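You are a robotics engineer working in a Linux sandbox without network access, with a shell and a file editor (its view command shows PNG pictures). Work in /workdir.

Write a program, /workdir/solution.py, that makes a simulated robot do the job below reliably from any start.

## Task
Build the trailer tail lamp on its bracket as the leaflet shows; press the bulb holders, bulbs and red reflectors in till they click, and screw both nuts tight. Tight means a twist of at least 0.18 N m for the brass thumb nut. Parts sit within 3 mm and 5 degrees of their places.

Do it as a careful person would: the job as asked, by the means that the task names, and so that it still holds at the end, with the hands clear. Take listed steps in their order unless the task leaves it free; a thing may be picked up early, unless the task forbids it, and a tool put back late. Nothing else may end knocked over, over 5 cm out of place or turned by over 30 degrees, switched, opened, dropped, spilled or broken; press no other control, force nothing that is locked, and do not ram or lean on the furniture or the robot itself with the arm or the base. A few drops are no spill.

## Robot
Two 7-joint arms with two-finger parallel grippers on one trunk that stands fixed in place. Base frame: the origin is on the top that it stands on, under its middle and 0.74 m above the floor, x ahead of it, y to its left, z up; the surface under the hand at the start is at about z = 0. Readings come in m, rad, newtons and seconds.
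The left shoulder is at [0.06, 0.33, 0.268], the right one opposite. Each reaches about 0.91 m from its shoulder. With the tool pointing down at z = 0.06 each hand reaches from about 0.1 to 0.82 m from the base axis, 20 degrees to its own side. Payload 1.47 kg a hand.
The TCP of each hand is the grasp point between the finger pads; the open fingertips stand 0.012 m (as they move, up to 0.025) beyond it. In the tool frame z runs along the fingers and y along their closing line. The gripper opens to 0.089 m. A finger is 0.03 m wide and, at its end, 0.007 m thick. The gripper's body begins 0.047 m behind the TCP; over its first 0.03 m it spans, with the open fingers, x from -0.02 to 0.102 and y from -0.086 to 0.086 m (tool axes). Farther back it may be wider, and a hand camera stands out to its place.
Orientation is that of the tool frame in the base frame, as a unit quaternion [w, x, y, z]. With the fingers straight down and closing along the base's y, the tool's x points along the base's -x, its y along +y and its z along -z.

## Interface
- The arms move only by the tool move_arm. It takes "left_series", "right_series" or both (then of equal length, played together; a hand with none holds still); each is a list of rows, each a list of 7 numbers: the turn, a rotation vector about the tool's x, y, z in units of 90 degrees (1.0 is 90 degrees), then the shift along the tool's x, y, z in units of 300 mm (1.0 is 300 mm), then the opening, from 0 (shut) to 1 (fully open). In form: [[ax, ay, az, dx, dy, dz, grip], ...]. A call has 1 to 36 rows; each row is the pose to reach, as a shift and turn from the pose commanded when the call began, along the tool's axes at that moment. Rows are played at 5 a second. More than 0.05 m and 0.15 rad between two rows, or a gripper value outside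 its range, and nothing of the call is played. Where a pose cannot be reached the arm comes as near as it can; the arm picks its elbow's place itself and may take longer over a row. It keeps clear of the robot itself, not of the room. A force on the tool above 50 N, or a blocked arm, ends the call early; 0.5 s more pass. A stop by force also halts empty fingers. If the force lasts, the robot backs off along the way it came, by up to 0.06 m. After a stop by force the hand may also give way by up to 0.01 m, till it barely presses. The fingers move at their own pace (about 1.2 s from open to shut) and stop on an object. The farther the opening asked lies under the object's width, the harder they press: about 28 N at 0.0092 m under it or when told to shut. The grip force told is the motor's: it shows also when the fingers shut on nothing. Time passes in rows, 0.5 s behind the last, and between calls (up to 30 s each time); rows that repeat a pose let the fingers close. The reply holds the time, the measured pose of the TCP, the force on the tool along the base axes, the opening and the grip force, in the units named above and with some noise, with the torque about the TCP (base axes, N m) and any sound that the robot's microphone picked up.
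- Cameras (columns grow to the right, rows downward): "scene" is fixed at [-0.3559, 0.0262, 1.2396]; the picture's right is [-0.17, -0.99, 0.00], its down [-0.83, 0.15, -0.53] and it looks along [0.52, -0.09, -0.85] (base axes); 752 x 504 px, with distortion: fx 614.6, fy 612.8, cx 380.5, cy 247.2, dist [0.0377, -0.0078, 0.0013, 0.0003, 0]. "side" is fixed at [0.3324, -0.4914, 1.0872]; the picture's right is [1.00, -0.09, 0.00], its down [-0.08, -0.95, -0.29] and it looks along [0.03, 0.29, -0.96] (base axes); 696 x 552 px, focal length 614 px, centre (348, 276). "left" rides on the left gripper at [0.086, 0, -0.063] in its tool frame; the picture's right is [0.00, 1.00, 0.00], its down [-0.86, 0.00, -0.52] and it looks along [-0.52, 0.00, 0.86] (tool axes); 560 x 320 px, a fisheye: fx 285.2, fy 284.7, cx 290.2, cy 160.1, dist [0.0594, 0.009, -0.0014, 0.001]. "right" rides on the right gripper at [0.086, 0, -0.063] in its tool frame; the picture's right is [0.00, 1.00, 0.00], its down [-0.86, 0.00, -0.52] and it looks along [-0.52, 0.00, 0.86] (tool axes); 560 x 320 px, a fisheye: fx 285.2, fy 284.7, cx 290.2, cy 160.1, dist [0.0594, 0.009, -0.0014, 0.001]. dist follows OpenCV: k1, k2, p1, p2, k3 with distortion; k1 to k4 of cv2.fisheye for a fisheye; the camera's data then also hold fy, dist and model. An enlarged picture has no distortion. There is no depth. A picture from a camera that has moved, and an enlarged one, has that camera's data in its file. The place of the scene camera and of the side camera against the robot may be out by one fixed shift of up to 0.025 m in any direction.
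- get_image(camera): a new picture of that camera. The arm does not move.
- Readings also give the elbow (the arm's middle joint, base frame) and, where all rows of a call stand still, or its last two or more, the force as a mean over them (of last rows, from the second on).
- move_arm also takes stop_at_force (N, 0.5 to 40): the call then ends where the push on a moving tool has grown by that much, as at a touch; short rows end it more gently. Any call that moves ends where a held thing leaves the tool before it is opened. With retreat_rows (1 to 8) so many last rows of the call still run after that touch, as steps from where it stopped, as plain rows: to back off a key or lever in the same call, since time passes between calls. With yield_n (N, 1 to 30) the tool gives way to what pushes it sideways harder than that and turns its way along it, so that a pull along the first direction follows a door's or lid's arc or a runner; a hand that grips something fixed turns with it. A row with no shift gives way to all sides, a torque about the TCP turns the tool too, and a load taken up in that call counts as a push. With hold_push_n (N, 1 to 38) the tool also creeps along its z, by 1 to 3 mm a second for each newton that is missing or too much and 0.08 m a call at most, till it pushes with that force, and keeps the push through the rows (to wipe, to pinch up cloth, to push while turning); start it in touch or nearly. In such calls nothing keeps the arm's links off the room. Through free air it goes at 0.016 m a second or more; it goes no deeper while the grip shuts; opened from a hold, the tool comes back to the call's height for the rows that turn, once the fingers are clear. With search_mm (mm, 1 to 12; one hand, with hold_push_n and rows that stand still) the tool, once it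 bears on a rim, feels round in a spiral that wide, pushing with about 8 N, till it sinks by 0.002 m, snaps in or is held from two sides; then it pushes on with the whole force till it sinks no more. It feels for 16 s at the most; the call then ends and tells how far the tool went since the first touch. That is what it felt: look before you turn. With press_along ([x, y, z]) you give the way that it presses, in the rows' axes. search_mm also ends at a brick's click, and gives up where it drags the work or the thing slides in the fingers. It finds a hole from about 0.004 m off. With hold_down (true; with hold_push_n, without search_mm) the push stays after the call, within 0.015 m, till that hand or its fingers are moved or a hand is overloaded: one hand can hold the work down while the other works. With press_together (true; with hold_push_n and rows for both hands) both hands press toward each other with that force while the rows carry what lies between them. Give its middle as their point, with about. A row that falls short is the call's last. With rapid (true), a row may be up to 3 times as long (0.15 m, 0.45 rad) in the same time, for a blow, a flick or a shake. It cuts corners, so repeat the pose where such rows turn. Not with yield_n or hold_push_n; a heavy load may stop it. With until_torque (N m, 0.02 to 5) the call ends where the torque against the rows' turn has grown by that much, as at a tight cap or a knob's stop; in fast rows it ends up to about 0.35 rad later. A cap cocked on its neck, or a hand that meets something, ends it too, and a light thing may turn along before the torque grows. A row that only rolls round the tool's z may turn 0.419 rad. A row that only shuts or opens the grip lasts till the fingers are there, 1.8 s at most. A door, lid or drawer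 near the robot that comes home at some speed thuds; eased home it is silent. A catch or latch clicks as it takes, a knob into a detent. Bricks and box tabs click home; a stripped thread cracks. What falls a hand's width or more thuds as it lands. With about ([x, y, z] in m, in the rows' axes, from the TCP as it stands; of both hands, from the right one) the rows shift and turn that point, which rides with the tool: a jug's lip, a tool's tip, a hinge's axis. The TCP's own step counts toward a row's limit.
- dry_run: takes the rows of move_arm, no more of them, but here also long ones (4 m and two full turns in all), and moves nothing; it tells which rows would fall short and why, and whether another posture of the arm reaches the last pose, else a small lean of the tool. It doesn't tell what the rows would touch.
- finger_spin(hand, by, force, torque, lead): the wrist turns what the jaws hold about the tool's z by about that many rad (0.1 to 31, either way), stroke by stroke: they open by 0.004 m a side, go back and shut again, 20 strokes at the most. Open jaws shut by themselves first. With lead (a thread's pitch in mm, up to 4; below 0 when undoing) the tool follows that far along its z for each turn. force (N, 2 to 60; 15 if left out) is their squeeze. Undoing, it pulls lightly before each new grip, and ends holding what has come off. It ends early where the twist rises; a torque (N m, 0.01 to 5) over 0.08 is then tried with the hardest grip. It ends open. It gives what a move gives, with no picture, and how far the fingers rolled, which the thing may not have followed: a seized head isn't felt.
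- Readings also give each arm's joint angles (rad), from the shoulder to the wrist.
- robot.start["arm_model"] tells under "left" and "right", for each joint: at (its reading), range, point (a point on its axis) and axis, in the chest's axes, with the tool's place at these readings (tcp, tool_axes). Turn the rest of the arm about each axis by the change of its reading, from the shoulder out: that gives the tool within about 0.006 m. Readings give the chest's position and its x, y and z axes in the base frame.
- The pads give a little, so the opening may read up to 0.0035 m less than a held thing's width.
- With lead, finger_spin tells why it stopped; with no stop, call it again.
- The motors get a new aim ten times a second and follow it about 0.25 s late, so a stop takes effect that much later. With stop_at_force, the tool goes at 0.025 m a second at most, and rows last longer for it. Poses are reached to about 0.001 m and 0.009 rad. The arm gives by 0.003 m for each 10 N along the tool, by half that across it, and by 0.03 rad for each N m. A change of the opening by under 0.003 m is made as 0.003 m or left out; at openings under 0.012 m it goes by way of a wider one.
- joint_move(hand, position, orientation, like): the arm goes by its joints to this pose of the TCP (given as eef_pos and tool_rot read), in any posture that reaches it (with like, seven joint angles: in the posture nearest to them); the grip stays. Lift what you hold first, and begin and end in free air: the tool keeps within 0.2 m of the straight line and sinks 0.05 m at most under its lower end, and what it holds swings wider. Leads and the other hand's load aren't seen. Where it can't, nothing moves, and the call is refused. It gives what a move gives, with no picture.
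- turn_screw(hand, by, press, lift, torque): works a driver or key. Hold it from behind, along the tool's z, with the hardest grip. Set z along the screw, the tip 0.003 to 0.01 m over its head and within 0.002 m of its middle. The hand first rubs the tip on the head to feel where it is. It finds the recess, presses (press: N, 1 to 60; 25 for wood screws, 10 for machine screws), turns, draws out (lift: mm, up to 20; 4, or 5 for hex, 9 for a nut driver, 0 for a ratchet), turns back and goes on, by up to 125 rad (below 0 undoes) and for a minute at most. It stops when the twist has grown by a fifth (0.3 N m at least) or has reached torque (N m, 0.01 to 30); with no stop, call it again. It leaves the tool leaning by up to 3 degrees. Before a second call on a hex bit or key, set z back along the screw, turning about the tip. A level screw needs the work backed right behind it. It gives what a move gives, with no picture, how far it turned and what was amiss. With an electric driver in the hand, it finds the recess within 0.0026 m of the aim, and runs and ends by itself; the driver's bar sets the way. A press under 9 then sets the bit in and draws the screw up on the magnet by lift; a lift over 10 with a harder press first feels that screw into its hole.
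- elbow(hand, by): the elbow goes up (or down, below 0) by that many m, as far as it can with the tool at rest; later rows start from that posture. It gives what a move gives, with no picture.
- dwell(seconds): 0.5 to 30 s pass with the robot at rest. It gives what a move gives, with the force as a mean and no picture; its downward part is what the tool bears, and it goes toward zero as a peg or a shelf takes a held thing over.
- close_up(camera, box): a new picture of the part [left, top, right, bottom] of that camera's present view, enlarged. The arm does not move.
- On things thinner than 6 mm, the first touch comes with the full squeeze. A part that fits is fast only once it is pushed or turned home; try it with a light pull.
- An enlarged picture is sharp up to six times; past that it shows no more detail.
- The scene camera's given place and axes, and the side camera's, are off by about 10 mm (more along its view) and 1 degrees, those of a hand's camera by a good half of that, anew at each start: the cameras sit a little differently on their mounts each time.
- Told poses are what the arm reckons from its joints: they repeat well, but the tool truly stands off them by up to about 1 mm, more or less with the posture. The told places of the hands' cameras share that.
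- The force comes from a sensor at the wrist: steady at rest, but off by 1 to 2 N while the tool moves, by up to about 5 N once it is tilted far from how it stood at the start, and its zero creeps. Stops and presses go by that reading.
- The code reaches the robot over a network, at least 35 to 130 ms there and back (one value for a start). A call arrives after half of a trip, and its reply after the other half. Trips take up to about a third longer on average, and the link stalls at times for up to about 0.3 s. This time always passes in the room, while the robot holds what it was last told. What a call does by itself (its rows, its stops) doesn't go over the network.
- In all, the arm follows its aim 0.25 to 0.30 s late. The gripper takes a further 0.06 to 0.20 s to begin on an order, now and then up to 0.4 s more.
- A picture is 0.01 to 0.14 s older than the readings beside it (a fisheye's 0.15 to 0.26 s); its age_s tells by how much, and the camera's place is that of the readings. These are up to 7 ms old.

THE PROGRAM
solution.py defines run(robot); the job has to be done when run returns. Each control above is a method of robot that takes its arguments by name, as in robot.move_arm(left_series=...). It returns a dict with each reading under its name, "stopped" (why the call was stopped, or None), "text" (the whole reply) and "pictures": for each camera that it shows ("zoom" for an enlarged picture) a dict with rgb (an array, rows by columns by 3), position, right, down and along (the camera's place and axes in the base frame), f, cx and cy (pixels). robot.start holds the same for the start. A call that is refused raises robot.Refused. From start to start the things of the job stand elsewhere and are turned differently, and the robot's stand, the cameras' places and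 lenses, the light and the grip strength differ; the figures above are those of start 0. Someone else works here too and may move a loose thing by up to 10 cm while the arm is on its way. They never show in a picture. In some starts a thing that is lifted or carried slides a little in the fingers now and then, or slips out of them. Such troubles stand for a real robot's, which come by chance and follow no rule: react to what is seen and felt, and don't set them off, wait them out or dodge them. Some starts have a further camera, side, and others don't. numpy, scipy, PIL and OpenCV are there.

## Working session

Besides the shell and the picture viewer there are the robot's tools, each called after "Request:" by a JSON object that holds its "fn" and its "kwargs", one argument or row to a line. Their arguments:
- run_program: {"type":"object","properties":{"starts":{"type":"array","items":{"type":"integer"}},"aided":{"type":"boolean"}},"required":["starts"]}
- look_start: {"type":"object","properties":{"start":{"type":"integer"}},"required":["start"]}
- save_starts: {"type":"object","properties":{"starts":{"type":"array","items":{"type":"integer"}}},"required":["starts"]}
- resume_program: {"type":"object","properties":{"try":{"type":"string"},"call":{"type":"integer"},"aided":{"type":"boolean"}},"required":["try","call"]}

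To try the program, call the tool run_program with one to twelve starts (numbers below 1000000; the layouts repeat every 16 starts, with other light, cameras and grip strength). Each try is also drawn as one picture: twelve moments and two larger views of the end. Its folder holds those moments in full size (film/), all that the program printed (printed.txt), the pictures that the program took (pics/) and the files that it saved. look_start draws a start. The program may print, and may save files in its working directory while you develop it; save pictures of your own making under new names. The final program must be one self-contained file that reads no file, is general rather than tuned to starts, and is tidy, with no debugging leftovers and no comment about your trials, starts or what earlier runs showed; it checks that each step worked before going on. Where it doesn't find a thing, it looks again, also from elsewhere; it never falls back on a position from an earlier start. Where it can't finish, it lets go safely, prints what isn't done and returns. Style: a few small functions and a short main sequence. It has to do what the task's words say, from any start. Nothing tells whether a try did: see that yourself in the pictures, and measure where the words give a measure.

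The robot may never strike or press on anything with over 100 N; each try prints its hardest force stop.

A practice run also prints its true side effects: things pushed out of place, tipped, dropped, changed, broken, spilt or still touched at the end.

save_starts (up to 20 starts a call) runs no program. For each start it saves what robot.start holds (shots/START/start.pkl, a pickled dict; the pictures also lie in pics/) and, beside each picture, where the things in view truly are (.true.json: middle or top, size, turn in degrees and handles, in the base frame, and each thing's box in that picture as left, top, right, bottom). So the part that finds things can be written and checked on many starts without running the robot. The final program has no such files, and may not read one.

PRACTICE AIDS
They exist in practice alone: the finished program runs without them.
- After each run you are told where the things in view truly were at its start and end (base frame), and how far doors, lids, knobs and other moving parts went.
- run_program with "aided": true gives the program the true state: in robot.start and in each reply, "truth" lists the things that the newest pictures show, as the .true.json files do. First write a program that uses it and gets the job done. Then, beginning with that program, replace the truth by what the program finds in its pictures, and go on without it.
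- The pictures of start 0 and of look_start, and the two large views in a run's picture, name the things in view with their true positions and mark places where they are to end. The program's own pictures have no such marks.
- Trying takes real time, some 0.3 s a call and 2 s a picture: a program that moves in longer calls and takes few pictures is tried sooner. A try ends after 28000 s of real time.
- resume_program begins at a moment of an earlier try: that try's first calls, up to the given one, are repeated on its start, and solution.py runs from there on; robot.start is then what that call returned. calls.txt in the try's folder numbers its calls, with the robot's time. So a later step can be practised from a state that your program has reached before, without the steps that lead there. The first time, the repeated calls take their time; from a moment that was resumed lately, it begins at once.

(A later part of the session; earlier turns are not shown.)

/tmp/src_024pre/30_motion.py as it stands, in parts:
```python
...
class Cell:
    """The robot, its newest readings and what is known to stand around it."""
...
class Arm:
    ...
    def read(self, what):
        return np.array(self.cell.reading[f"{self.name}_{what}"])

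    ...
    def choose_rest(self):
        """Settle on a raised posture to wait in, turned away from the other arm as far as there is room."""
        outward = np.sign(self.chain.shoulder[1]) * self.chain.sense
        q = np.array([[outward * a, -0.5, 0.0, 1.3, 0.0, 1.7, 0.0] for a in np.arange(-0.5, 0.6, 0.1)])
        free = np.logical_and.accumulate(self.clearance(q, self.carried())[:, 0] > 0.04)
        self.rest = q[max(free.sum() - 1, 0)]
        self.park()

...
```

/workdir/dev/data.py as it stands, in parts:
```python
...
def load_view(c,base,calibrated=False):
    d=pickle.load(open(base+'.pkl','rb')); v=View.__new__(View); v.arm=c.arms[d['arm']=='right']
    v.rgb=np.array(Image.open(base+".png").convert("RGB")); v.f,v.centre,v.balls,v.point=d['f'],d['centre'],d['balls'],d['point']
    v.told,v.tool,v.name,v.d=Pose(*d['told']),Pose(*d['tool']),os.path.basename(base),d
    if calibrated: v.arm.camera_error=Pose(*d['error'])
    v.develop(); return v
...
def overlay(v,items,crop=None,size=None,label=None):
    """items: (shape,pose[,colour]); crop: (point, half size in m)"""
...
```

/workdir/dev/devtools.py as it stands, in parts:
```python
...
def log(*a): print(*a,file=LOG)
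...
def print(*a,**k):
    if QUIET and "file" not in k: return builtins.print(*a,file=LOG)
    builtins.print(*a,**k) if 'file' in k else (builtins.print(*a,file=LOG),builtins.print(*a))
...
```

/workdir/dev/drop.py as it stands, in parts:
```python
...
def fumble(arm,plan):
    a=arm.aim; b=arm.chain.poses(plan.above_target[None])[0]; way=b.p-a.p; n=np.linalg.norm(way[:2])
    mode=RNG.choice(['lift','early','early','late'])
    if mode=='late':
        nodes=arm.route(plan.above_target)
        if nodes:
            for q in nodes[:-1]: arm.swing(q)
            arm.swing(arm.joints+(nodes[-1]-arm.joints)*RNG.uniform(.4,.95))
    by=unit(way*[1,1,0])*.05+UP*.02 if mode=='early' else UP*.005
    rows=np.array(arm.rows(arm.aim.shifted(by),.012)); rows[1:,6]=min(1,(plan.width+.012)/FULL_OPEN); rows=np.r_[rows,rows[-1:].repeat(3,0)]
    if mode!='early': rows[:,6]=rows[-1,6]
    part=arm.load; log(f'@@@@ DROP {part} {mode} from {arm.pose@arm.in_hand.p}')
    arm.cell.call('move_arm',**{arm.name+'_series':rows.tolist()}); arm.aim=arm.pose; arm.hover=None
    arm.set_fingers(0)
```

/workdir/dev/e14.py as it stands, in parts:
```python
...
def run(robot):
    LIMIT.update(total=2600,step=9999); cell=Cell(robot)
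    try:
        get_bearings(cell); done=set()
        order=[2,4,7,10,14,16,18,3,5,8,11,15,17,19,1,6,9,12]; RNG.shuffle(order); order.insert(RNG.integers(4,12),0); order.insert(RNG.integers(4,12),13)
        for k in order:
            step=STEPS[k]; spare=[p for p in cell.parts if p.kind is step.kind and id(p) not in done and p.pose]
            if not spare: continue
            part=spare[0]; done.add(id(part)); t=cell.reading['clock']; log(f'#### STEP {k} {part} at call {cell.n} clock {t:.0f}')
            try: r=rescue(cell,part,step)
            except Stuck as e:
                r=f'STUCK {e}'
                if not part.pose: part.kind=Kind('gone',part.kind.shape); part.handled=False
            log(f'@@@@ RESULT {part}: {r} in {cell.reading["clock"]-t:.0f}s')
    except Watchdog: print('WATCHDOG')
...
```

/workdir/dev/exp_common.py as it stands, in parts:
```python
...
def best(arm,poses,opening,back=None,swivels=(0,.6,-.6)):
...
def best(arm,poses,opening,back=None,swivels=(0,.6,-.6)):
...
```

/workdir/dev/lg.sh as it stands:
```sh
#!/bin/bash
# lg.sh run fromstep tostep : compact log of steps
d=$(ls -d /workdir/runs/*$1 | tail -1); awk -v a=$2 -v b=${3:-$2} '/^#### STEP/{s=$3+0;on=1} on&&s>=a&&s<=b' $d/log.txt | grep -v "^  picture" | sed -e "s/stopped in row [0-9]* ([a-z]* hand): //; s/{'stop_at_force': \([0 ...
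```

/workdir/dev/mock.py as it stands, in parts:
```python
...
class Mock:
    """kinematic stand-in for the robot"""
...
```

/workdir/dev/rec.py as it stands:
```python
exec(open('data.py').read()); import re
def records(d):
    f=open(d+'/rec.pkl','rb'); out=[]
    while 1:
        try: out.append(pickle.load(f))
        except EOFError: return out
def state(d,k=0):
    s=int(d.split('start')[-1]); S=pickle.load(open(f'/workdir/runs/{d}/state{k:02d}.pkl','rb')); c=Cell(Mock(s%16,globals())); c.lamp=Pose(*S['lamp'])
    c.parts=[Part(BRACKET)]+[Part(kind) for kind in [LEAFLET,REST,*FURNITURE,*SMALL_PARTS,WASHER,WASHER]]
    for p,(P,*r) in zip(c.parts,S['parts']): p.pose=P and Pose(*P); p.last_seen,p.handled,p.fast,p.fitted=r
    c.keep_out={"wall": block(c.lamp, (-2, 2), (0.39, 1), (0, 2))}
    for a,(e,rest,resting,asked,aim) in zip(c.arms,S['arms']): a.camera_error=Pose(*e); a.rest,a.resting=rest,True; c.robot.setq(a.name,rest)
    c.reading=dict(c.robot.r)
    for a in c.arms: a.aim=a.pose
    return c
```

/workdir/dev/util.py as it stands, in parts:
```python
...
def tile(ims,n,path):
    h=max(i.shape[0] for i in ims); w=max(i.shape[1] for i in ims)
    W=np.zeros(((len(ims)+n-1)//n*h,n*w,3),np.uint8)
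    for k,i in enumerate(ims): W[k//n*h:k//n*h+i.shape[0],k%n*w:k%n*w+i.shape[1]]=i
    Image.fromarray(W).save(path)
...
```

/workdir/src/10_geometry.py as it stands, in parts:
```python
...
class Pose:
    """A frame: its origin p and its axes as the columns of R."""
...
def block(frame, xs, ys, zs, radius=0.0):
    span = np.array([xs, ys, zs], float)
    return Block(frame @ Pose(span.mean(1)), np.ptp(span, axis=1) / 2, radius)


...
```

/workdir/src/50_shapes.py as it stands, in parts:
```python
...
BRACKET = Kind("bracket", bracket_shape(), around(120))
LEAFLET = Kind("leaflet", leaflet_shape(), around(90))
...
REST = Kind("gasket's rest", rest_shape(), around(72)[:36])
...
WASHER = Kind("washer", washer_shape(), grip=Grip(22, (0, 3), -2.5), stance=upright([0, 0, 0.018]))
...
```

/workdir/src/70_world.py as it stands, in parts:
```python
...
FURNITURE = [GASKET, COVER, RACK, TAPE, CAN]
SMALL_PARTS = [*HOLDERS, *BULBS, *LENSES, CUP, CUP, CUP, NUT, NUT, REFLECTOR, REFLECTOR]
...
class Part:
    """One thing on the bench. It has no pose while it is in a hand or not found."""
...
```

```bash
cd /workdir/runs; for d in 024_*; do echo "== $d"; grep "@@@@" $d/log.txt | paste -sd' ' | sed 's/@@@@ DROP/\n/g' | sed 's/from \[[^]]*\]//; s/@@@@ RESULT//g' | cut -c1-150; done
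```

```text
== 024_start80

 orange lens lift   orange lens: OK in 41s 
 white holder late   white holder: OK in 50s 
 red bulb late   red bulb: OK in 118s 
 cup lift   cup: OK in 30s 
 white bulb late   white bulb: OK in 62s 
 orange bulb early   orange bulb: OK in 144s 
 red lens late   red lens: OK in 31s 
 cover early   cover: OK in 48s 
 cup late   cup: OK in 33s 
 gasket early 
== 024_start81
 reflector: LOOP in 162s 
 nut early   nut: STUCK no arm can take the nut from where it lies in 37s 
 nut early   nut: STUCK no arm can take the nut from where it lies in 40s  reflector: STUCK no arm can take the reflector from where it lies in 0s 
 cup lift   cup: OK in 59s 
 gasket lift   gasket: OK in 30s 
 washer early   gone: STUCK the washer is nowhere to be seen in 99s 
 orange holder lift   orange holder: OK in 51s 
 red lens late   red lens: OK in 44s 
 orange lens lift   orange lens: OK in 33s 
 cover early   cover: OK in 72s 
 orange bulb early   orange bulb: OK in 121s 
 cup early   cup: OK in 219s 
 cup early   cup: LOOP in 199s 
 white lens early   white lens: OK in 67s 
 washer early   washer: LOOP in 311s 
 red bulb early   red bulb: OK in 299s 
 white holder late   white holder: OK in 44s 
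 red holder early   red holder: OK in 91s 
 white bulb late   white bulb: OK in 185s
== 024_start83

 red holder early   red holder: OK in 130s 
 white lens early   white lens: OK in 74s 
 white holder early   white holder: OK in 61s  reflector: STUCK no arm can take the reflector from where it lies in 21s 
 gasket early   gasket: OK in 56s 
 cover lift   cover: OK in 33s 
 nut late   nut: OK in 34s 
 reflector lift   reflector: OK in 31s 
 cup lift   cup: OK in 47s 
 cup late   cup: OK in 32s 
 red bulb early   red bulb: OK in 174s 
 white bulb late   white bulb: OK in 62s 
 cup late   cup: OK in 33s 
 orange lens lift   orange lens: OK in 47s 
 washer late   washer: OK in 30s 
 nut early   nut: OK in 171s 
 orange holder late   orange holder: OK in 35s 
 washer early   washer: OK in 138s 
 red lens early   red lens: LOOP in 327s
== 024_start84

 cup early   cup: LOOP in 138s 
 washer early   washer: STUCK no arm can take the washer from where it lies in 28s 
 washer late   washer: OK in 41s 
 nut lift   nut: OK in 31s 
 reflector early   reflector: OK in 62s 
 gasket early   gasket: OK in 54s 
 orange holder early   orange holder: STUCK no arm can take the orange holder from where it lies in 40s 
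 nut early   nut: OK in 82s 
 red bulb early   red bulb: OK in 96s 
 cup early   cup: OK in 127s 
 white bulb lift   white bulb: OK in 89s 
 cover late   cover: OK in 41s 
 orange bulb early   orange bulb: OK in 129s 
 white lens lift   white lens: OK in 40s 
 orange lens late   orange lens: OK in 37s 
 cup lift   cup: OK in 42s 
 white holder lift   white holder: OK in 37s 
 red holder late   red holder: OK in 37s 
 reflector early   reflector: OK in 71s 
 red lens early   red lens: LOOP in 241s
== 024_start88

 white bulb early   white bulb: OK in 162s 
 white holder early   white holder: OK in 129s 
 nut late   nut: OK in 33s 
 white lens early   white lens: LOOP in 239s 
 cup early   cup: LOOP in 155s 
 cup lift   cup: OK in 45s 
 washer late   washer: OK in 34s 
 orange holder late   orange holder: OK in 35s 
 gasket late   gasket: OK in 31s 
 cover late   cover: OK in 40s 
 orange bulb early   orange bulb: OK in 96s 
 red lens early   red lens: LOOP in 181s 
 nut early   nut: OK in 53s 
 washer early   washer: OK in 188s 
 reflector early   gone: STUCK the reflector is nowhere to be seen in 112s 
 reflector late   reflector: OK in 36s 
 red bulb early   red bulb: OK in 91s 
 orange lens late   orange lens: OK in 37s 
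 cup late   cup: OK in 39s 
 red holder late   red holder: OK in 40s
== 024_start89

 washer early   washer: OK in 119s 
 nut early   nut: OK in 104s 
 red holder early   red holder: STUCK no arm can take the red holder from where it lies in 44s 
 washer late   washer: OK in 81s 
 reflector lift   reflector: OK in 38s 
 orange bulb late   orange bulb: OK in 81s 
 gasket early   gasket: OK in 54s 
 cup early   cup: LOOP in 119s 
 orange holder late   orange holder: OK in 33s 
 orange lens late   orange lens: OK in 54s 
 cover late   cover: OK in 38s 
 white holder lift   white holder: OK in 34s 
 white bulb early   white bulb: OK in 113s 
 cup early   cup: OK in 96s 
 nut early   nut: OK in 92s 
 red lens early   gone: STUCK the red lens is nowhere to be seen in 175s 
 red bulb early   red bulb: OK in 97s 
 white lens early   white lens: LOOP in 276s 
 cup lift   cup: OK in 40s 
 reflector late   reflector: OK in 37s
```

```bash
cd /workdir/dev; cat > eps.py <<'E'
import sys,re
def episodes(run):
    L=open(f'/workdir/runs/{run}/log.txt').read().split('#### STEP ')[1:]
    return L
if __name__=='__main__':
    run=sys.argv[1]; pat=sys.argv[2]; W=int(sys.argv[3]) if sys.argv[3:] else 150; full=sys.argv[4:]
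    for i,e in enumerate(episodes(run)):
        last=[l for l in e.split('\n') if 'RESULT' in l]
        if re.search(pat,f'#{i} '+(last[0] if last else 'NONE')):
            print(f'---- {run} #{i}')
            for l in e.split('\n'):
                if l and (full or not l.startswith('  ')) and not l.startswith('@@ at') and 'picture' not in l:
                    l=re.sub(r'([\[ ,-])0\.',r'\1.',l); l=re.sub(r' +',' ',l); l=l.replace('twist[. . .]','').replace('plan_next: ','').replace('examine: ','').replace('take_stock: missing','miss'); l=re.sub(r'(\.\d\d\d)\d',r'\1',l); l=re.sub(r' hold \[.*','',l); l=re.sub(r'moved \[.*?\] ','',l)
                    print(l[:W])
E
python3 eps.py 024_start81 "LOOP|STUCK" 120
```

```text
---- 024_start81 #0
18 reflector at call 78 clock 148
== reflector FIT left cost0.7 slants .00 .00 open0.058  from [.490 .144 .001] to [ .153 -.130 .008 ]
v0087 reflector .79 -> [.490 .144 .000] yaw2.094 tilt0.000
the fingers did not close on the reflector; trying again
miss | hunches 
== reflector FIT left cost0.6 slants .00 .00 open0.058  from [.473 .194 .001] to [ .153 -.130 .008 ]
v0101 reflector .76 -> [.473 .194 .000] yaw-1.833 tilt0.000
v0101 reflector .84 -> [.473 .195 .013] yaw1.309 tilt3.142
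== reflector RELAY left cost2.8 slants .98 .59 open0.058  from [.473 .195 .013] to [.405 .203 .02 ]
v0106 reflector .90 -> [.473 .193 .014 ] yaw1.047 tilt3.142
v0106 reflector .94 -> [.473 .194 .000] yaw-2.094 tilt0.000
== reflector FIT left cost0.7 slants .00 .00 open0.058  from [.473 .194 .000] to [ .153 -.130 .008 ]
v0111 reflector .79 -> [.473 .193 .000] yaw-1.309 tilt0.000
v0111 reflector .83 -> [.473 .194 .013] yaw1.833 tilt3.142
== reflector RELAY left cost2.9 slants .98 .59 open0.058  from [.473 .194 .013] to [.371 .276 .02 ]
v0116 reflector .92 -> [.473 .193 .014 ] yaw1.047 tilt3.142
v0116 reflector .95 -> [.473 .194 .000] yaw-2.094 tilt0.000
== reflector FIT left cost0.7 slants .00 .00 open0.058  from [.473 .194 .000] to [ .153 -.130 .008 ]
v0121 reflector .78 -> [.473 .194 .000] yaw1.571 tilt0.000
v0121 reflector .82 -> [.473 .195 .013] yaw-1.571 tilt3.142
== reflector RELAY left cost2.9 slants .98 .59 open0.058  from [.473 .195 .013] to [.405 .203 .02 ]
v0126 reflector .93 -> [.473 .193 .014 ] yaw1.047 tilt3.142
v0126 reflector .95 -> [.473 .194 .000] yaw-2.094 tilt0.000
== reflector FIT left cost0.6 slants .00 .00 open0.058  from [.473 .194 .000] to [ .153 -.130 .008 ]
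v0131 reflector .79 -> [.473 .193 .000] yaw1.571 tilt0.000
v0131 reflector .84 -> [.473 .194 .013] yaw-1.571 tilt3.142
== reflector RELAY right cost3.0 slants .98 .59 open0.058  from [.473 .194 .013] to [.362 .266 .02 ]
v0140 reflector .93 -> [.473 .193 .013] yaw1.047 tilt3.142
v0140 reflector .97 -> [.474 .194 .000] yaw-2.094 tilt0.000
@@@@ RESULT reflector: LOOP in 162s
---- 024_start81 #1
16 nut at call 140 clock 310
== nut FIT left cost0.4 slants .00 .00 open0.044  from [.269 .088 .001] to [ .219 -.130 .066 ]
v0148 nut .81 -> [.269 .089 .000] yaw-2.880 tilt0.000
@@@@ DROP nut early from [.269 .089 .060]
the nut slipped out of the fingers; trying again
miss | hunches 
== nut FIT left cost0.1 slants .00 .00 open0.044  from [ .276 .113 -.001] to [ .219 -.130 .066 ]
v0163 nut .61 -> [ .275 .113 -.000] yaw3.142 tilt0.000
v0163 nut .78 -> [.278 .114 .018] yaw-.000 tilt3.142
plan_next raised Stuck: no arm can take the nut from where it lies
@@@@ RESULT nut: STUCK no arm can take the nut from where it lies in 37s
---- 024_start81 #2
17 nut at call 163 clock 347
== nut FIT right cost1.4 slants .00 .00 open0.044  from [ .334 -.229 .000] to [ .220 -.370 .066 ]
v0170 nut .75 -> [ .333 -.230 .000] yaw-1.833 tilt0.000
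@@@@ DROP nut early from [ .333 -.230 .060]
the nut slipped out of the fingers; trying again
miss | hunches 
plan_next raised Stuck: no arm can take the nut from where it lies
@@@@ RESULT nut: STUCK no arm can take the nut from where it lies in 40s
---- 024_start81 #3
19 reflector at call 185 clock 387
plan_next raised Stuck: no arm can take the reflector from where it lies
@@@@ RESULT reflector: STUCK no arm can take the reflector from where it lies in 0s
---- 024_start81 #6
14 washer at call 226 clock 476
== washer FIT right cost0.4 slants .20 .20 open0.040  from [.091 .066 .019] to [ .219 -.130 .058 ]
v0230 washer .78 -> [.090 .066 .018] yaw-2.356 tilt0.000
@@@@ DROP washer early from [.090 .066 .078]
the washer slipped out of the fingers; trying again
miss | hunches 
== washer RELAY right cost1.8 slants .20 .20 open0.040  from [ .146 -.000 .016] to [ .329 -.110 . ]
v0247 washer .87 -> [.147 .000 .017] yaw2.618 tilt0.000
the fingers did not close on the washer; trying again
miss washer | hunches washer .31 [ .182 -.101]
miss washer | hunches washer .31 [ .182 -.101]
miss washer | hunches washer .33 [ .258 -.1 ]
miss washer | hunches washer .33 [ .258 -.1 ], washer .37 [ .263 -.105]
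miss washer | hunches 
miss washer | hunches washer .50 [.147 .002], washer .42 [.152 .008]
miss washer | hunches washer .50 [.147 .002], washer .42 [.152 .008], washer .50 [.149 .01 ], washer .39 [.15 .001]
miss washer | hunches 
miss washer | hunches washer .43 [.279 .115]
@@@@ RESULT gone: STUCK the washer is nowhere to be seen in 99s
---- 024_start81 #13
6 cup at call 568 clock 1115
== cup FIT right cost0.9 slants .00 .00 open0.069  from [ .058 -.667 .001] to [ .220 -.312 .021 ]
v0572 cup .75 -> [ .058 -.666 .000] yaw0.785 tilt0.000
@@@@ DROP cup early from [ .058 -.666 .060]
the cup slipped out of the fingers; trying again
miss gone | hunches washer .43 [.279 .115]
== cup FIT right cost3.3 slants .98 .59 open0.069  from [ .284 -.530 .025] to [ .220 -.312 .021 ]
v0589 cup .01 -> [ .287 -.528 .025] yaw1.797 tilt1.622
v0589 cup .02 -> [ .290 -.557 .025] yaw1.880 tilt1.561
miss cup, gone | hunches washer .43 [.279 .115], cup .42 [ .37 -.577]
miss cup, gone | hunches washer .43 [.279 .115], cup .42 [ .37 -.577]
miss gone | hunches washer .43 [.279 .115]
== cup RELAY right cost2.4 slants .41 .39 open0.069  from [ .278 -.354 .029] to [ .336 -.301 .025]
v0599 cup .37 -> [ .270 -.352 .029] yaw-2.957 tilt1.479
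v0599 cup .17 -> [ .248 -.356 .029] yaw3.071 tilt1.670
miss gone | hunches washer .43 [.279 .115]
== cup FIT left cost5.0 slants 1.00 .59 open0.069 twist[. . .2] from [ .232 -.393 .039] to [ .220 -.312 .021 ]
v0607 cup .17 -> [ .229 -.391 .04 ] yaw-1.525 tilt1.629
v0607 cup .07 -> [ .224 -.368 .039] yaw-1.412 tilt1.531
miss gone | hunches washer .43 [.279 .115]
== cup RELAY right cost2.3 slants .31 .39 open0.069  from [ .291 -.363 .029] to [ .337 -.459 .025]
v0615 cup .32 -> [ .282 -.361 .027] yaw-.023 tilt1.620
v0615 cup .11 -> [ .266 -.363 .025] yaw-.068 tilt1.551
miss cup, gone | hunches washer .43 [.279 .115], cup .52 [ .235 -.384], cup .49 [ .238 -.384], cup .33 [ .251 -.364]
miss gone | hunches washer .43 [.279 .115], cup .52 [ .235 -.384], cup .49 [ .238 -.384], cup .33 [ .251 -.364]
== cup FIT right cost7.2 slants .96 .59 open0.076 twist[ .35 . -. ] from [ .240 -.361 .029] to [ .220 -.312 .021 ]
v0623 cup .39 -> [ .242 -.365 .029] yaw0.042 tilt1.564
v0623 cup .17 -> [ .270 -.371 .030] yaw-.102 tilt1.573
miss gone | hunches washer .43 [.279 .115]
== cup FIT right cost3.3 slants .90 .59 open0.069  from [ .225 -.382 .029] to [ .220 -.312 .021 ]
v0627 cup .28 -> [ .226 -.384 .029] yaw-1.561 tilt1.526
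v0627 cup .12 -> [ .221 -.409 .031] yaw-1.595 tilt1.643
miss gone | hunches washer .43 [.279 .115]
== cup FIT right cost4.5 slants .82 .59 open0.073 twist[ .2 -. . ] from [ .219 -.367 .039] to [ .220 -.312 .021 ]
v0632 cup .23 -> [ .222 -.367 .039] yaw-.063 tilt1.440
v0632 cup .23 -> [ .247 -.370 .043] yaw-.187 tilt1.712
miss gone | hunches washer .43 [.279 .115]
== cup FIT right cost3.3 slants 1.07 .39 open0.069  from [ .232 -.381 .029] to [ .220 -.312 .021 ]
v0639 cup .18 -> [ .232 -.384 .029] yaw-1.501 tilt1.407
v0639 cup .15 -> [ .237 -.410 .032] yaw-1.475 tilt1.680
miss gone | hunches washer .43 [.279 .115]
@@@@ RESULT cup: LOOP in 199s
---- 024_start81 #15
15 washer at call 677 clock 1381
== washer FIT right cost1.1 slants .00 .00 open0.040  from [.094 .116 .018] to [ .220 -.370 .058 ]
v0682 washer .85 -> [.095 .117 .018] yaw0.262 tilt0.000
@@@@ DROP washer early from [.095 .117 .077]
the washer slipped out of the fingers; trying again
miss gone, washer | hunches washer .43 [.279 .115]
miss gone | hunches 
== washer RELAY right cost2.6 slants .00 .00 open0.040  from [.099 .094 .006] to [.229 .069 . ]
v0704 washer .99 -> [.099 .094 .006] yaw3.142 tilt0.000
the fingers met something beside the washer; trying again
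miss gone | hunches 
== washer RELAY right cost2.8 slants .00 .00 open0.040  from [.099 .094 .006] to [ .329 -.110 . ]
v0716 washer .99 -> [.098 .094 .006] yaw3.142 tilt0.000
the fingers met something beside the washer; trying again
miss gone | hunches 
== washer RELAY right cost2.7 slants .00 .00 open0.040  from [.098 .094 .006] to [ .329 -.110 . ]
v0730 washer .99 -> [.099 .094 .006] yaw-.000 tilt0.000
the fingers met something beside the washer; trying again
miss gone | hunches 
== washer RELAY right cost2.6 slants .00 .00 open0.040  from [.099 .094 .006] to [.229 .069 . ]
v0743 washer .99 -> [.099 .094 .006] yaw0.000 tilt0.000
the fingers met something beside the washer; trying again
miss gone | hunches 
== washer RELAY right cost3.2 slants .20 .20 open0.040  from [.099 .094 .006] to [ .329 -.110 . ]
v0755 washer .99 -> [.099 .094 .006] yaw3.142 tilt0.000
the fingers met something beside the washer; trying again
miss gone | hunches 
== washer RELAY right cost3.3 slants .00 .00 open0.040  from [.099 .093 .006] to [.229 .069 . ]
v0768 washer .99 -> [.1 .093 .006] yaw-.000 tilt0.000
the fingers met something beside the washer; trying again
miss gone | hunches 
== washer RELAY right cost3.1 slants .00 .00 open0.040  from [.099 .090 .006] to [.229 .069 . ]
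v0782 washer .99 -> [.097 .09 .006 ] yaw-.000 tilt0.000
the fingers met something beside the washer; trying again
miss gone | hunches 
== washer RELAY right cost3.8 slants .00 .00 open0.040  from [.098 .090 .006 ] to [ .329 -.110 . ]
v0795 washer .99 -> [.098 .09 .006] yaw-.000 tilt0.000
the fingers met something beside the washer; trying again
@@@@ RESULT washer: LOOP in 311s
```

```bash
cd /workdir/dev; python3 eps.py 024_start83 "LOOP|STUCK" 105;  python3 eps.py 024_start84 "LOOP|STUCK" 105 | grep -v "^miss"
```

```text
---- 024_start83 #3
19 reflector at call 231 clock 401
== reflector FIT left cost0.3 slants .00 .00 open0.058  from [.630 .558 .000] to [.271 .124 .008 ]
v0235 reflector .79 -> [.631 .559 .000] yaw2.880 tilt0.000
the fingers did not close on the reflector; trying again
miss | hunches orange bulb .49 [.72 .767], orange bulb .40 [.874 .151], orange bulb .33 [-.291 -.068]
plan_next raised Stuck: no arm can take the reflector from where it lies
@@@@ RESULT reflector: STUCK no arm can take the reflector from where it lies in 21s
---- 024_start83 #18
11 red lens at call 818 clock 1344
== red lens FIT left cost0.1 slants .00 .00 open0.061  from [ .161 -.023 -.000] to [.402 .162 .040]
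v0823 red lens .82 -> [ .161 -.024 -.000] yaw0.785 tilt0.000
@@@@ DROP red lens early from [ .162 -.024 .059]
the red lens slipped out of the fingers; trying again
miss gasket's rest, orange bulb | hunches orange bulb .49 [.72 .767], orange bulb .40 [.874 .151], orange
== red lens RELAY left cost3.7 slants .39 1.18 open0.061  from [ .214 -.107 .037 ] to [.235 .327 .025]
v0840 red lens .74 -> [ .215 -.106 .038] yaw-.262 tilt3.142
v0840 red lens .39 -> [ .217 -.107 .000] yaw2.880 tilt0.000
the fingers did not close on the red lens; trying again
miss gasket's rest, orange bulb, red lens | hunches orange bulb .49 [.72 .767], orange bulb .40 [.874 .15
miss gasket's rest, orange bulb | hunches orange bulb .49 [.72 .767], orange bulb .40 [.874 .151], orange
== red lens RELAY left cost3.6 slants .59 .98 open0.061  from [ .214 -.106 .038] to [ .344 -.167 .025]
v0861 red lens .79 -> [ .216 -.107 .037] yaw0.000 tilt3.142
v0861 red lens .31 -> [ .220 -.107 . ] yaw-3.142 tilt0.000
the fingers did not close on the red lens; trying again
miss gasket's rest, orange bulb, red lens | hunches orange bulb .49 [.72 .767], orange bulb .40 [.874 .15
miss gasket's rest, orange bulb | hunches orange bulb .49 [.72 .767], orange bulb .40 [.874 .151], orange
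== red lens RELAY left cost3.2 slants .59 .98 open0.061  from [ .214 -.107 .038 ] to [ .344 -.167 .025]
v0881 red lens .81 -> [ .215 -.108 .037] yaw-.262 tilt3.142
v0881 red lens .36 -> [ .221 -.108 . ] yaw2.880 tilt0.000
the fingers did not close on the red lens; trying again
miss gasket's rest, orange bulb, red lens | hunches orange bulb .49 [.72 .767], orange bulb .40 [.874 .15
miss gasket's rest, orange bulb | hunches orange bulb .49 [.72 .767], orange bulb .40 [.874 .151], orange
== red lens RELAY right cost2.9 slants .98 .59 open0.061  from [ .216 -.108 .038 ] to [ .327 -.179 .025]
v0904 red lens .55 -> [ .216 -.108 .038] yaw2.618 tilt3.142
v0904 red lens .53 -> [ .210 -.105 .000] yaw-.524 tilt0.000
the fingers met something beside the red lens; trying again
miss gasket's rest, orange bulb | hunches orange bulb .49 [.72 .767], orange bulb .40 [.874 .151], orange
== red lens RELAY left cost2.8 slants .79 .79 open0.061  from [ .214 -.107 .038] to [ .235 -.073 .025]
v0919 red lens .93 -> [ .214 -.108 .038] yaw3.142 tilt3.142
v0919 red lens .70 -> [ .212 -.107 .000] yaw-.000 tilt0.000
the fingers did not close on the red lens; trying again
miss gasket's rest, orange bulb | hunches orange bulb .49 [.72 .767], orange bulb .40 [.874 .151], orange
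== red lens RELAY left cost2.7 slants .79 .79 open0.061  from [ .214 -.108 .038] to [ .249 -.144 .025]
v0934 red lens .91 -> [ .214 -.108 .038] yaw3.142 tilt3.142
v0934 red lens .72 -> [ .212 -.108 -. ] yaw-.000 tilt0.000
the fingers did not close on the red lens; trying again
miss gasket's rest, orange bulb | hunches orange bulb .49 [.72 .767], orange bulb .40 [.874 .151], orange
== red lens FIT left cost0.7 slants .00 .00 open0.061  from [ .207 -.107 -.001] to [.402 .162 .040]
v0951 red lens .64 -> [ .210 -.112 -.000] yaw-2.618 tilt0.000
v0951 red lens .47 -> [ .211 -.110 .038 ] yaw0.524 tilt3.142
the fingers did not close on the red lens; trying again
miss gasket's rest, orange bulb | hunches orange bulb .49 [.72 .767], orange bulb .40 [.874 .151], orange
== red lens RELAY left cost3.5 slants .59 .98 open0.052  from [ .214 -.110 .037] to [ .301 -.153 .025]
v0964 red lens .44 -> [ .215 -.109 .037] yaw2.618 tilt3.142
v0964 red lens .16 -> [ .214 -.109 . ] yaw-.524 tilt0.000
v0964 white lens .70 -> [ .131 -.128 .000] yaw-1.047 tilt0.000
miss gasket's rest, orange bulb, red lens | hunches orange bulb .49 [.72 .767], orange bulb .40 [.874 .15
@@@@ RESULT red lens: LOOP in 327s
---- 024_start84 #0
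5 cup at call 70 clock 138
== cup FIT left cost0.1 slants .00 .00 open0.069  from [ .192 -.160 .000] to [.370 .199 .021 ]
v0075 cup .80 -> [ .192 -.160 -. ] yaw-1.309 tilt0.000
@@@@ DROP cup early from [ .192 -.160 .060]
the cup slipped out of the fingers; trying again
== cup FIT right cost3.6 slants .98 .59 open0.069  from [.305 .085 .029] to [.370 .199 .021 ]
v0098 cup .23 -> [.301 .086 .029] yaw-.145 tilt1.614
v0098 cup .25 -> [.281 .094 .029] yaw2.789 tilt1.573
== cup FIT left cost2.8 slants 1.16 .39 open0.069  from [.378 .101 .039] to [.370 .199 .021 ]
v0106 cup .08 -> [.375 .102 .039] yaw-1.804 tilt1.538
v0106 cup .23 -> [.376 .070 .039] yaw-1.756 tilt1.598
v0106 cup .60 -> [.481 .211 .000] yaw-.000 tilt0.000
== cup FIT left cost2.9 slants 1.05 .39 open0.069  from [.370 .074 .039] to [.370 .199 .021 ]
v0110 cup .15 -> [.367 .072 .039] yaw-3.104 tilt1.435
v0110 cup .29 -> [.339 .065 .042] yaw-2.945 tilt1.671
== cup FIT left cost2.3 slants 1.20 .20 open0.069  from [.318 .07 .029] to [.370 .199 .021 ]
v0114 cup .19 -> [.312 .064 .029] yaw-1.601 tilt1.391
v0114 cup .29 -> [.313 .043 .033] yaw-1.537 tilt1.606
== cup FIT right cost5.2 slants 1.10 .59 open0.069  from [.364 .087 .029] to [.370 .199 .021 ]
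v0121 cup .07 -> [.366 .087 .029] yaw0.054 tilt1.648
v0121 cup .27 -> [.340 .089 .026] yaw-.058 tilt1.401
== cup FIT right cost2.8 slants 1.18 .39 open0.069  from [.384 .100 .039] to [.370 .199 .021 ]
v0126 cup .10 -> [.386 .102 .039] yaw-1.664 tilt1.543
v0126 cup .16 -> [.382 .069 .039] yaw-1.515 tilt1.576
v0126 cup .51 -> [.480 .212 .000] yaw-.000 tilt0.000
== cup FIT right cost3.1 slants 1.18 .20 open0.073 twist[-.2 . . ] from [.372 .169 .039] to [.370 .199 .0
v0131 cup .19 -> [.367 .168 .039] yaw3.116 tilt1.359
v0131 cup .14 -> [.352 .170 .043] yaw-3.074 tilt1.767
v0131 cup .77 -> [.479 .212 .000] yaw0.000 tilt0.000
v0131 nut .44 -> [.437 .289 .000] yaw-.000 tilt0.000
v0131 reflector .57 -> [.512 .280 .001] yaw0.000 tilt0.000
== cup FIT left cost4.2 slants 1.07 .39 open0.073 twist[-.2 . -. ] from [.288 .145 .029] to [.370 .199 .0
v0138 cup .15 -> [.292 .152 .029] yaw-.143 tilt1.418
v0138 cup .03 -> [.312 .143 .032] yaw-.045 tilt1.681
v0138 red lens .64 -> [.190 .051 .000] yaw-.000 tilt0.000
@@@@ RESULT cup: LOOP in 138s
---- 024_start84 #1
14 washer at call 138 clock 276
== washer FIT left cost0.1 slants .00 .00 open0.040  from [.251 .558 .020] to [.371 .319 .058 ]
v0143 washer .79 -> [.250 .559 .018] yaw0.785 tilt0.000
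@@@@ DROP washer early from [.250 .559 .077]
the washer slipped out of the fingers; trying again
plan_next raised Stuck: no arm can take the washer from where it lies
@@@@ RESULT washer: STUCK no arm can take the washer from where it lies in 28s
---- 024_start84 #6
1 orange holder at call 276 clock 491
== orange holder FIT left cost1.1 slants .20 .20 open0.042  from [ .239 .324 -.000] to [.370 .261 .011]
v0281 orange holder .86 -> [ .239 .324 -.000] yaw1.047 tilt0.000
@@@@ DROP orange holder early from [.239 .323 .060]
the orange holder slipped out of the fingers; trying again
plan_next raised Stuck: no arm can take the orange holder from where it lies
@@@@ RESULT orange holder: STUCK no arm can take the orange holder from where it lies in 40s
---- 024_start84 #19
11 red lens at call 756 clock 1362
== red lens FIT left cost0.0 slants .00 .00 open0.061  from [ .190 .050 -.000] to [.370 .199 .040]
v0760 red lens .84 -> [.190 .050 .000] yaw2.618 tilt0.000
@@@@ DROP red lens early from [.190 .050 .060]
the red lens slipped out of the fingers; trying again
== red lens RELAY left cost2.6 slants .79 .79 open0.061  from [.138 .027 .037] to [.217 .050 .025]
v0779 red lens .74 -> [.137 .028 .038] yaw-3.142 tilt3.142
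v0779 red lens .73 -> [.135 .027 .000] yaw0.000 tilt0.000
the fingers did not close on the red lens; trying again
== red lens FIT left cost0.6 slants .00 .00 open0.061  from [ .136 .027 -.002] to [.370 .199 .040]
v0794 red lens .62 -> [ .142 .024 -.000] yaw-.524 tilt0.000
v0794 red lens .83 -> [.138 .027 .038] yaw2.618 tilt3.142
== red lens RELAY left cost2.7 slants .79 .79 open0.061  from [.138 .027 .038] to [.217 .050 .025]
v0798 red lens .83 -> [.138 .028 .038] yaw-2.618 tilt3.142
v0798 red lens .76 -> [.136 .027 .000] yaw0.524 tilt0.000
the fingers did not close on the red lens; trying again
== red lens RELAY left cost3.0 slants .59 .98 open0.061  from [.138 .027 .038] to [.181 .139 .025]
v0813 red lens .78 -> [.137 .028 .037] yaw-3.142 tilt3.142
v0813 red lens .27 -> [.134 .027 . ] yaw0.000 tilt0.000
the fingers did not close on the red lens; trying again
== red lens RELAY right cost3.4 slants .79 .79 open0.061  from [.138 .028 .038] to [.210 .076 .025]
v0831 red lens .74 -> [.137 .028 .038] yaw-2.880 tilt3.142
v0831 red lens .73 -> [.134 .028 . ] yaw0.262 tilt0.000
the fingers did not close on the red lens; trying again
== red lens FIT right cost0.6 slants .00 .00 open0.061  from [ .135 .025 -.001] to [.370 .199 .040]
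v0845 red lens .61 -> [ .133 .025 -. ] yaw-2.618 tilt0.000
v0845 red lens .81 -> [.137 .027 .038 ] yaw0.524 tilt3.142
== red lens RELAY right cost3.0 slants .98 .59 open0.061  from [.137 .027 .038 ] to [.217 .050 .025]
v0850 red lens .86 -> [.137 .029 .038] yaw2.880 tilt3.142
v0850 red lens .65 -> [ .132 .030 -.000] yaw-.262 tilt0.000
the fingers did not close on the red lens; trying again
== red lens FIT right cost0.8 slants .00 .00 open0.061  from [ .136 .030 -.001] to [.370 .199 .040]
v0865 red lens .44 -> [.132 .025 . ] yaw-2.356 tilt0.000
v0865 red lens .78 -> [.138 .028 .038 ] yaw0.785 tilt3.142
@@@@ RESULT red lens: LOOP in 241s
```

```bash
cd /workdir/dev; cat > ep.py <<'E'
exec(open('rec.py').read())
def at_view(run,name):
    """a mock cell with the world as it was when a picture was taken, and that view"""
    d=f'/workdir/runs/{run}'; D=pickle.load(open(f'{d}/{name}.pkl','rb')); c=Cell(Mock(int(run.split('start')[-1])%16,globals())); c.lamp=Pose(*D['lamp'])
    c.parts=[Part(BRACKET)]+[Part(kind) for kind in [LEAFLET,REST,*FURNITURE,*SMALL_PARTS,WASHER,WASHER]]
    for p,(P,*r) in zip(c.parts,D['world']): p.pose=P and Pose(*P); p.last_seen,p.handled,p.fast,p.fitted=r
    c.keep_out={"wall": block(c.lamp, (-2, 2), (0.39, 1), (0, 2))}
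    for a in c.arms: a.choose_rest()
    return c,load_view(c,f'{d}/{name}',True)
def crop(run,name,half=.06,size=200,point=None,items=()):
    c=Cell(Mock(0,globals())); v=load_view(c,f'/workdir/runs/{run}/{name}',True)
    return overlay(v,items,(v.point if point is None else np.array(point),half),size,f'{run[-2:]} {name}')
E
cat > t51.py <<'E'
exec(open('ep.py').read())
R='024_start81'
ims=[crop(R,n,h,230) for n,h in (('v0087',.05),('v0101',.04),('v0106',.04),('v0163',.05),('v0247',.05),('v0589',.1),('v0599',.1),('v0607',.1),('v0623',.1),('v0704',.05))]
tile(ims,5,'/tmp/a.png')
E
export OMP_NUM_THREADS=1 OPENBLAS_NUM_THREADS=1; timeout 200 python3 t51.py; W=150 ./lg.sh 024_start81 18 | sed -n 2,16p
```

```text
@@ at [.4904 .1446 .0019] yaw-0.000 tilt0.000 [.4904 .1446 .009 ]
plan_next: == reflector FIT left cost0.7 slants .00 .00 open0.058 twist[. . .] from [.4904 .1446 .0019] to [ .1536 -.1309  .008 ] hold [.     .     .0
  [79] 153s m l  p[.3283,.4763,.6917] F[.2,-.3,.1] w0.0581 
  [80] 155s joint r  p[.5077,-.165,.4511] F[.1,.3,.2] w0.0888 
  [81] 157s joint r  p[.3275,-.4766,.6923] F[.7,.0,.0] w0.0888 
  [82] joint_move REFUSED it found no way there; nothing moved {'position': [.469, .279, .238], 'like': [.123, -.196, .0, 2.223, -.0, 1.115, 2.218]}
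  [83] 159s joint l  p[.4787,.4082,.4812] F[.2,-.2,.1] w0.0581 
  [84] 161s joint l  p[.4687,.2794,.2377] F[.1,.0,.2] w0.0581 
  [85] 163s joint l  p[.49,.1445,.0971] F[.0,.2,.5] w0.0581 
examine: v0087 reflector .79 moved [ .3 -.6  .5] -> [.4907 .144  .0005] yaw2.094 tilt0.000
  [88] 165s m l  p[.4904,.1437,.0761] F[.1,.0,.3] w0.0581 
  [89] 168s m l feel5 p[.4905,.1438,.025] F[.2,.0,.4] w0.0581 
  [90] 168s m l  p[.4904,.1438,.0263] F[.1,-.1,.4] w0.0581 
  [91] 170s m l  p[.4904,.1445,.0262] F[.1,-.1,.2] w0.0 
  [92] 172s m l  p[.4908,.1445,.0267] F[.1,.0,.2] w0.0581 
```

View /tmp/a.png

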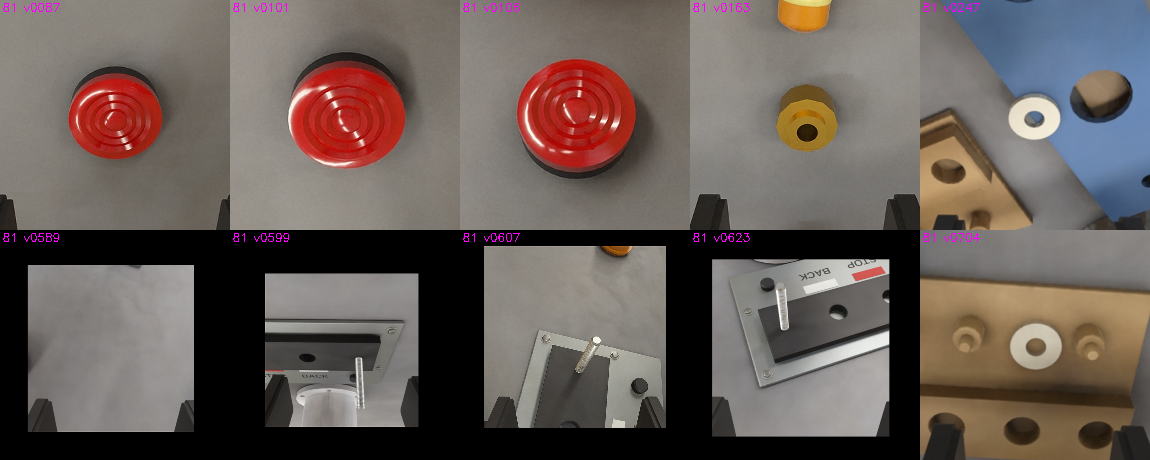

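```bash
cd /workdir/dev; for s in 64 70 74 77; do grep -B16 -A4 -m1 "did not close\|missing .*holder" ../runs/023_start$s/log.txt | grep -v "^  " | tail -5| cut -c1-130; echo; done; python3 eps.py 024_start83 "#3 " 130 full | tail -22;  grep "@@ at" ../runs/024_start83/log.txt | sed -n 12,16p
```

```text
check_seat: orange holder {'v0125': [0.89, 0.89, 0.91, 0.2]} (array([-0.6, -0.3, -0.3]), np.float64(0.0)) fast
#### STEP 2 red holder at call 125 clock 229
plan_next: == red holder FIT left cost0.1 slants 0.00 0.00 open0.042 twist[0. 0. 0.] from [ 0.4483 -0.0626 -0.0006] to [ 0.4032 -0
examine: v0129 red holder 0.82 moved [-0.5  0.5 -0. ] -> [ 0.4478 -0.0621 -0.    ] yaw-2.618 tilt0.000
the fingers did not close on the red holder; trying again

check_seat: gasket {'v0106': [0.93, 0.93, 0.93, 0.15]} (array([-1.3,  0.5, -0.1]), np.float64(0.0)) 
#### STEP 1 orange holder at call 106 clock 192
plan_next: == orange holder FIT left cost0.1 slants 0.00 0.00 open0.042 twist[0. 0. 0.] from [ 0.233   0.082  -0.0022] to [ 0.2195
examine: v0110 orange holder 0.79 moved [-0.3  1.  -0. ] -> [ 0.2327  0.083  -0.    ] yaw0.785 tilt0.000
the fingers did not close on the orange holder; trying again

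#### STEP 1 orange holder at call 86 clock 165
plan_next: == orange holder FIT left cost0.4 slants 0.00 0.00 open0.042 twist[0. 0. 0.] from [ 0.4322  0.3479 -0.0005] to [0.3708 
examine: v0092 orange holder 0.75 moved [0.6 0.4 0. ] -> [0.4327 0.3483 0.    ] yaw0.524 tilt0.000
the fingers did not close on the orange holder; trying again

check_seat: orange holder {'v0130': [0.83, 0.83, 0.31, 0.16]} (array([ 0.6, -0.3, -1.1]), np.float64(0.0)) fast
#### STEP 2 red holder at call 130 clock 257
plan_next: == red holder FIT right cost0.4 slants 0.00 0.00 open0.042 twist[0. 0. 0.] from [ 0.2083  0.2073 -0.0007] to [0.3699 0.
examine: v0137 red holder 0.79 moved [ 0.2  0.4 -0. ] -> [ 0.2085  0.2077 -0.    ] yaw-1.309 tilt0.000
the fingers did not close on the red holder; trying again

---- 024_start83 #3
19 reflector at call 231 clock 401
== reflector FIT left cost0.3 slants .00 .00 open0.058  from [.630 .558 .000] to [.271 .124 .008 ]
 [232] 404s move_ l p[.507,.586,.103] F[-.1,.4,-.4] w0.057 
 [233] 407s joint l p[.631,.559,.095] F[.0,.2,-.2] w0.057 
v0235 reflector .79 -> [.631 .559 .000] yaw2.880 tilt0.000
 [236] 410s move_ l p[.631,.559,.075] F[-.1,.2,.0] w0.057 
 [237] 412s move_ l {'stop_at_force': 5} p[.631,.558,.025] F[.3,.2,-.2] w0.057 
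 [238] 413s move_ l p[.631,.560,.025] F[.1,.1,-.4] w0.057 
 [239] 414s move_ l p[.631,.559,.025] F[.3,.5,.0] w0.057 
 [240] 416s move_ l p[.632,.559,.025] F[.0,.1,-.1] w0.0 
 [241] 418s move_ l p[.632,.559,.025] F[.2,.0,-.1] w0.057 
the fingers did not close on the reflector; trying again
 [242] 419s move_ l p[.631,.558,.096] F[-.1,.0,-.6] w0.057 
 [243] 420s move_ r p[.364,-.299,.692] F[.5,.9,.9] w0.0 
 [244] 422s joint l p[.593,.581,.224] F[-.4,.4,-.5] w0.057 
miss | hunches orange bulb .49 [.72 .767], orange bulb .40 [.874 .151], orange bulb .33 [-.291 -.068]
plan_next raised Stuck: no arm can take the reflector from where it lies
@@@@ RESULT reflector: STUCK no arm can take the reflector from where it lies in 21s
@@ at [0.5762 0.3088 0.0123] yaw2.414 tilt0.000 [0.5762 0.3088 0.0143]
@@ at [ 0.2095  0.0789 -0.0006] yaw2.345 tilt0.000 [0.2095 0.0789 0.0164]
@@ at [0.4044 0.3704 0.0011] yaw0.000 tilt0.000 [0.4044 0.3704 0.0101]
@@ at [0.6474 0.3982 0.    ] yaw-0.000 tilt0.000 [0.6474 0.3982 0.0071]
@@ at [-0.0011  0.1768  0.0006] yaw0.000 tilt0.000 [-0.0011  0.1768  0.0136]
```

```bash
cd /workdir/dev; cat > t52.py <<'E'
"""last picture of each episode that failed or took long, centred on the part"""
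exec(open('ep.py').read()); import eps
ims=[]
for run in sorted(os.path.basename(d) for d in glob.glob('/workdir/runs/024_*')):
    for i,e in enumerate(eps.episodes(run)):
        m=re.search(r'RESULT (.*?): (\w+).* in (\d+)s',e)
        if not m or m[2]=='OK': continue
        at=re.findall(r'picture (v\d+)|@@ at .*\[(.*?)\]',e); name=None; best=None
        for n,p in at:
            if n: name=n
            elif name: best=(name,[float(x) for x in p.split()])
        print(run[-2:],i,m[1],m[2],best)
        if best and 'cup' not in m[1]:
            im=crop(run,best[0],.07,230,best[1]); cv2.putText(im,f'#{i} {m[1]}',(2,225),0,.45,(255,255,0),1); ims.append(im)
tile(ims,6,'/tmp/a.png')
E
export OMP_NUM_THREADS=1 OPENBLAS_NUM_THREADS=1; timeout 200 python3 t52.py
```

```text
81 0 reflector LOOP ('v0131', [0.4735, 0.1946, 0.0067])
81 1 nut STUCK ('v0163', [0.278, 0.1141, 0.0092])
81 2 nut STUCK ('v0185', [0.2978, -0.21, 0.0105])
81 3 reflector STUCK None
81 6 gone STUCK ('v0243', [0.1469, -0.0003, 0.018])
81 13 cup LOOP ('v0632', [0.2326, -0.3941, 0.031])
81 15 washer LOOP ('v0791', [0.0982, 0.0901, 0.0075])
83 3 reflector STUCK ('v0246', [0.5699, 0.6148, 0.002])
83 18 red lens LOOP ('v0960', [0.214, -0.1104, 0.0188])
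84 0 cup LOOP ('v0131', [0.3015, 0.1458, 0.0311])
84 1 washer STUCK ('v0157', [0.2965, 0.4934, 0.0195])
84 6 orange holder STUCK ('v0300', [0.2988, 0.2908, 0.0178])
84 19 red lens LOOP ('v0861', [0.1361, 0.0306, 0.0172])
88 3 white lens LOOP ('v0371', [0.5967, -0.4106, 0.0266])
88 4 cup LOOP ('v0437', [0.3691, -0.1853, 0.0394])
88 11 red lens LOOP ('v0678', [0.1175, -0.2582, 0.0192])
88 14 gone STUCK ('v0833', [0.5752, 0.2783, 0.0067])
89 2 red holder STUCK ('v0217', [0.581, 0.1923, 0.0158])
89 7 cup LOOP ('v0398', [0.3159, -0.1957, 0.03])
89 15 gone STUCK ('v0728', [0.4637, -0.0834, 0.0239])
89 17 white lens LOOP ('v0952', [0.5141, -0.4201, 0.0207])
```

View /tmp/a.png

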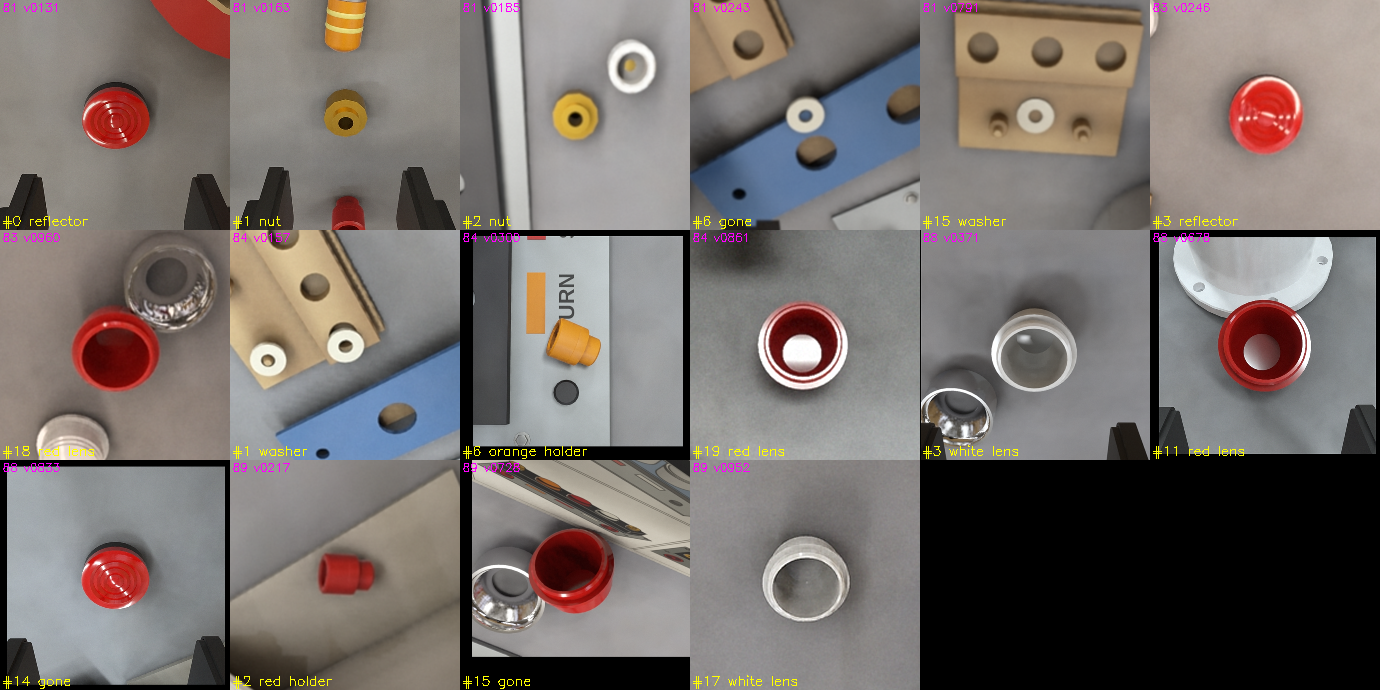

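```bash
cd /workdir/dev; grep -A26 "^survey" ../runs/024_start81/log.txt | grep "reflector\|nut\|lamp"; cat > t53.py <<'E'
exec(open('ep.py').read()); import eps
# where the cups truly are in the failed episodes, and other dropped things
ims=[]
for run,i in (('024_start81',13),('024_start84',0),('024_start88',4),('024_start89',7),('024_start81',12),('024_start84',9),('024_start89',13),('024_start88',14),('024_start89',15)):
    e=eps.episodes(run)[i]; names=re.findall(r'picture (v\d+)',e[e.index('DROP'):])
    for n in names[:2]:
        c=Cell(Mock(0,globals())); v=load_view(c,f'/workdir/runs/{run}/{n}',True); im=cv2.resize(v.rgb,(280,280),interpolation=cv2.INTER_AREA); cv2.putText(im,f'{run[-2:]} #{i} {n}',(2,12),0,.45,(255,0,255),1); ims.append(im)
tile(ims,6,'/tmp/a.png')
E
export OMP_NUM_THREADS=1 OPENBLAS_NUM_THREADS=1; timeout 200 python3 t53.py
```

```text
survey: lamp [ 0.22   -0.2507  0.    ] yaw-1.568 tilt0.000
    nut: [0.2697 0.0888 0.0102] yaw-0.00
    nut: [ 0.3341 -0.2292  0.0098] yaw0.00
    reflector: [0.4904 0.1446 0.009 ] yaw-0.00
    reflector: [0.0801 0.2221 0.0072] yaw-0.00
```

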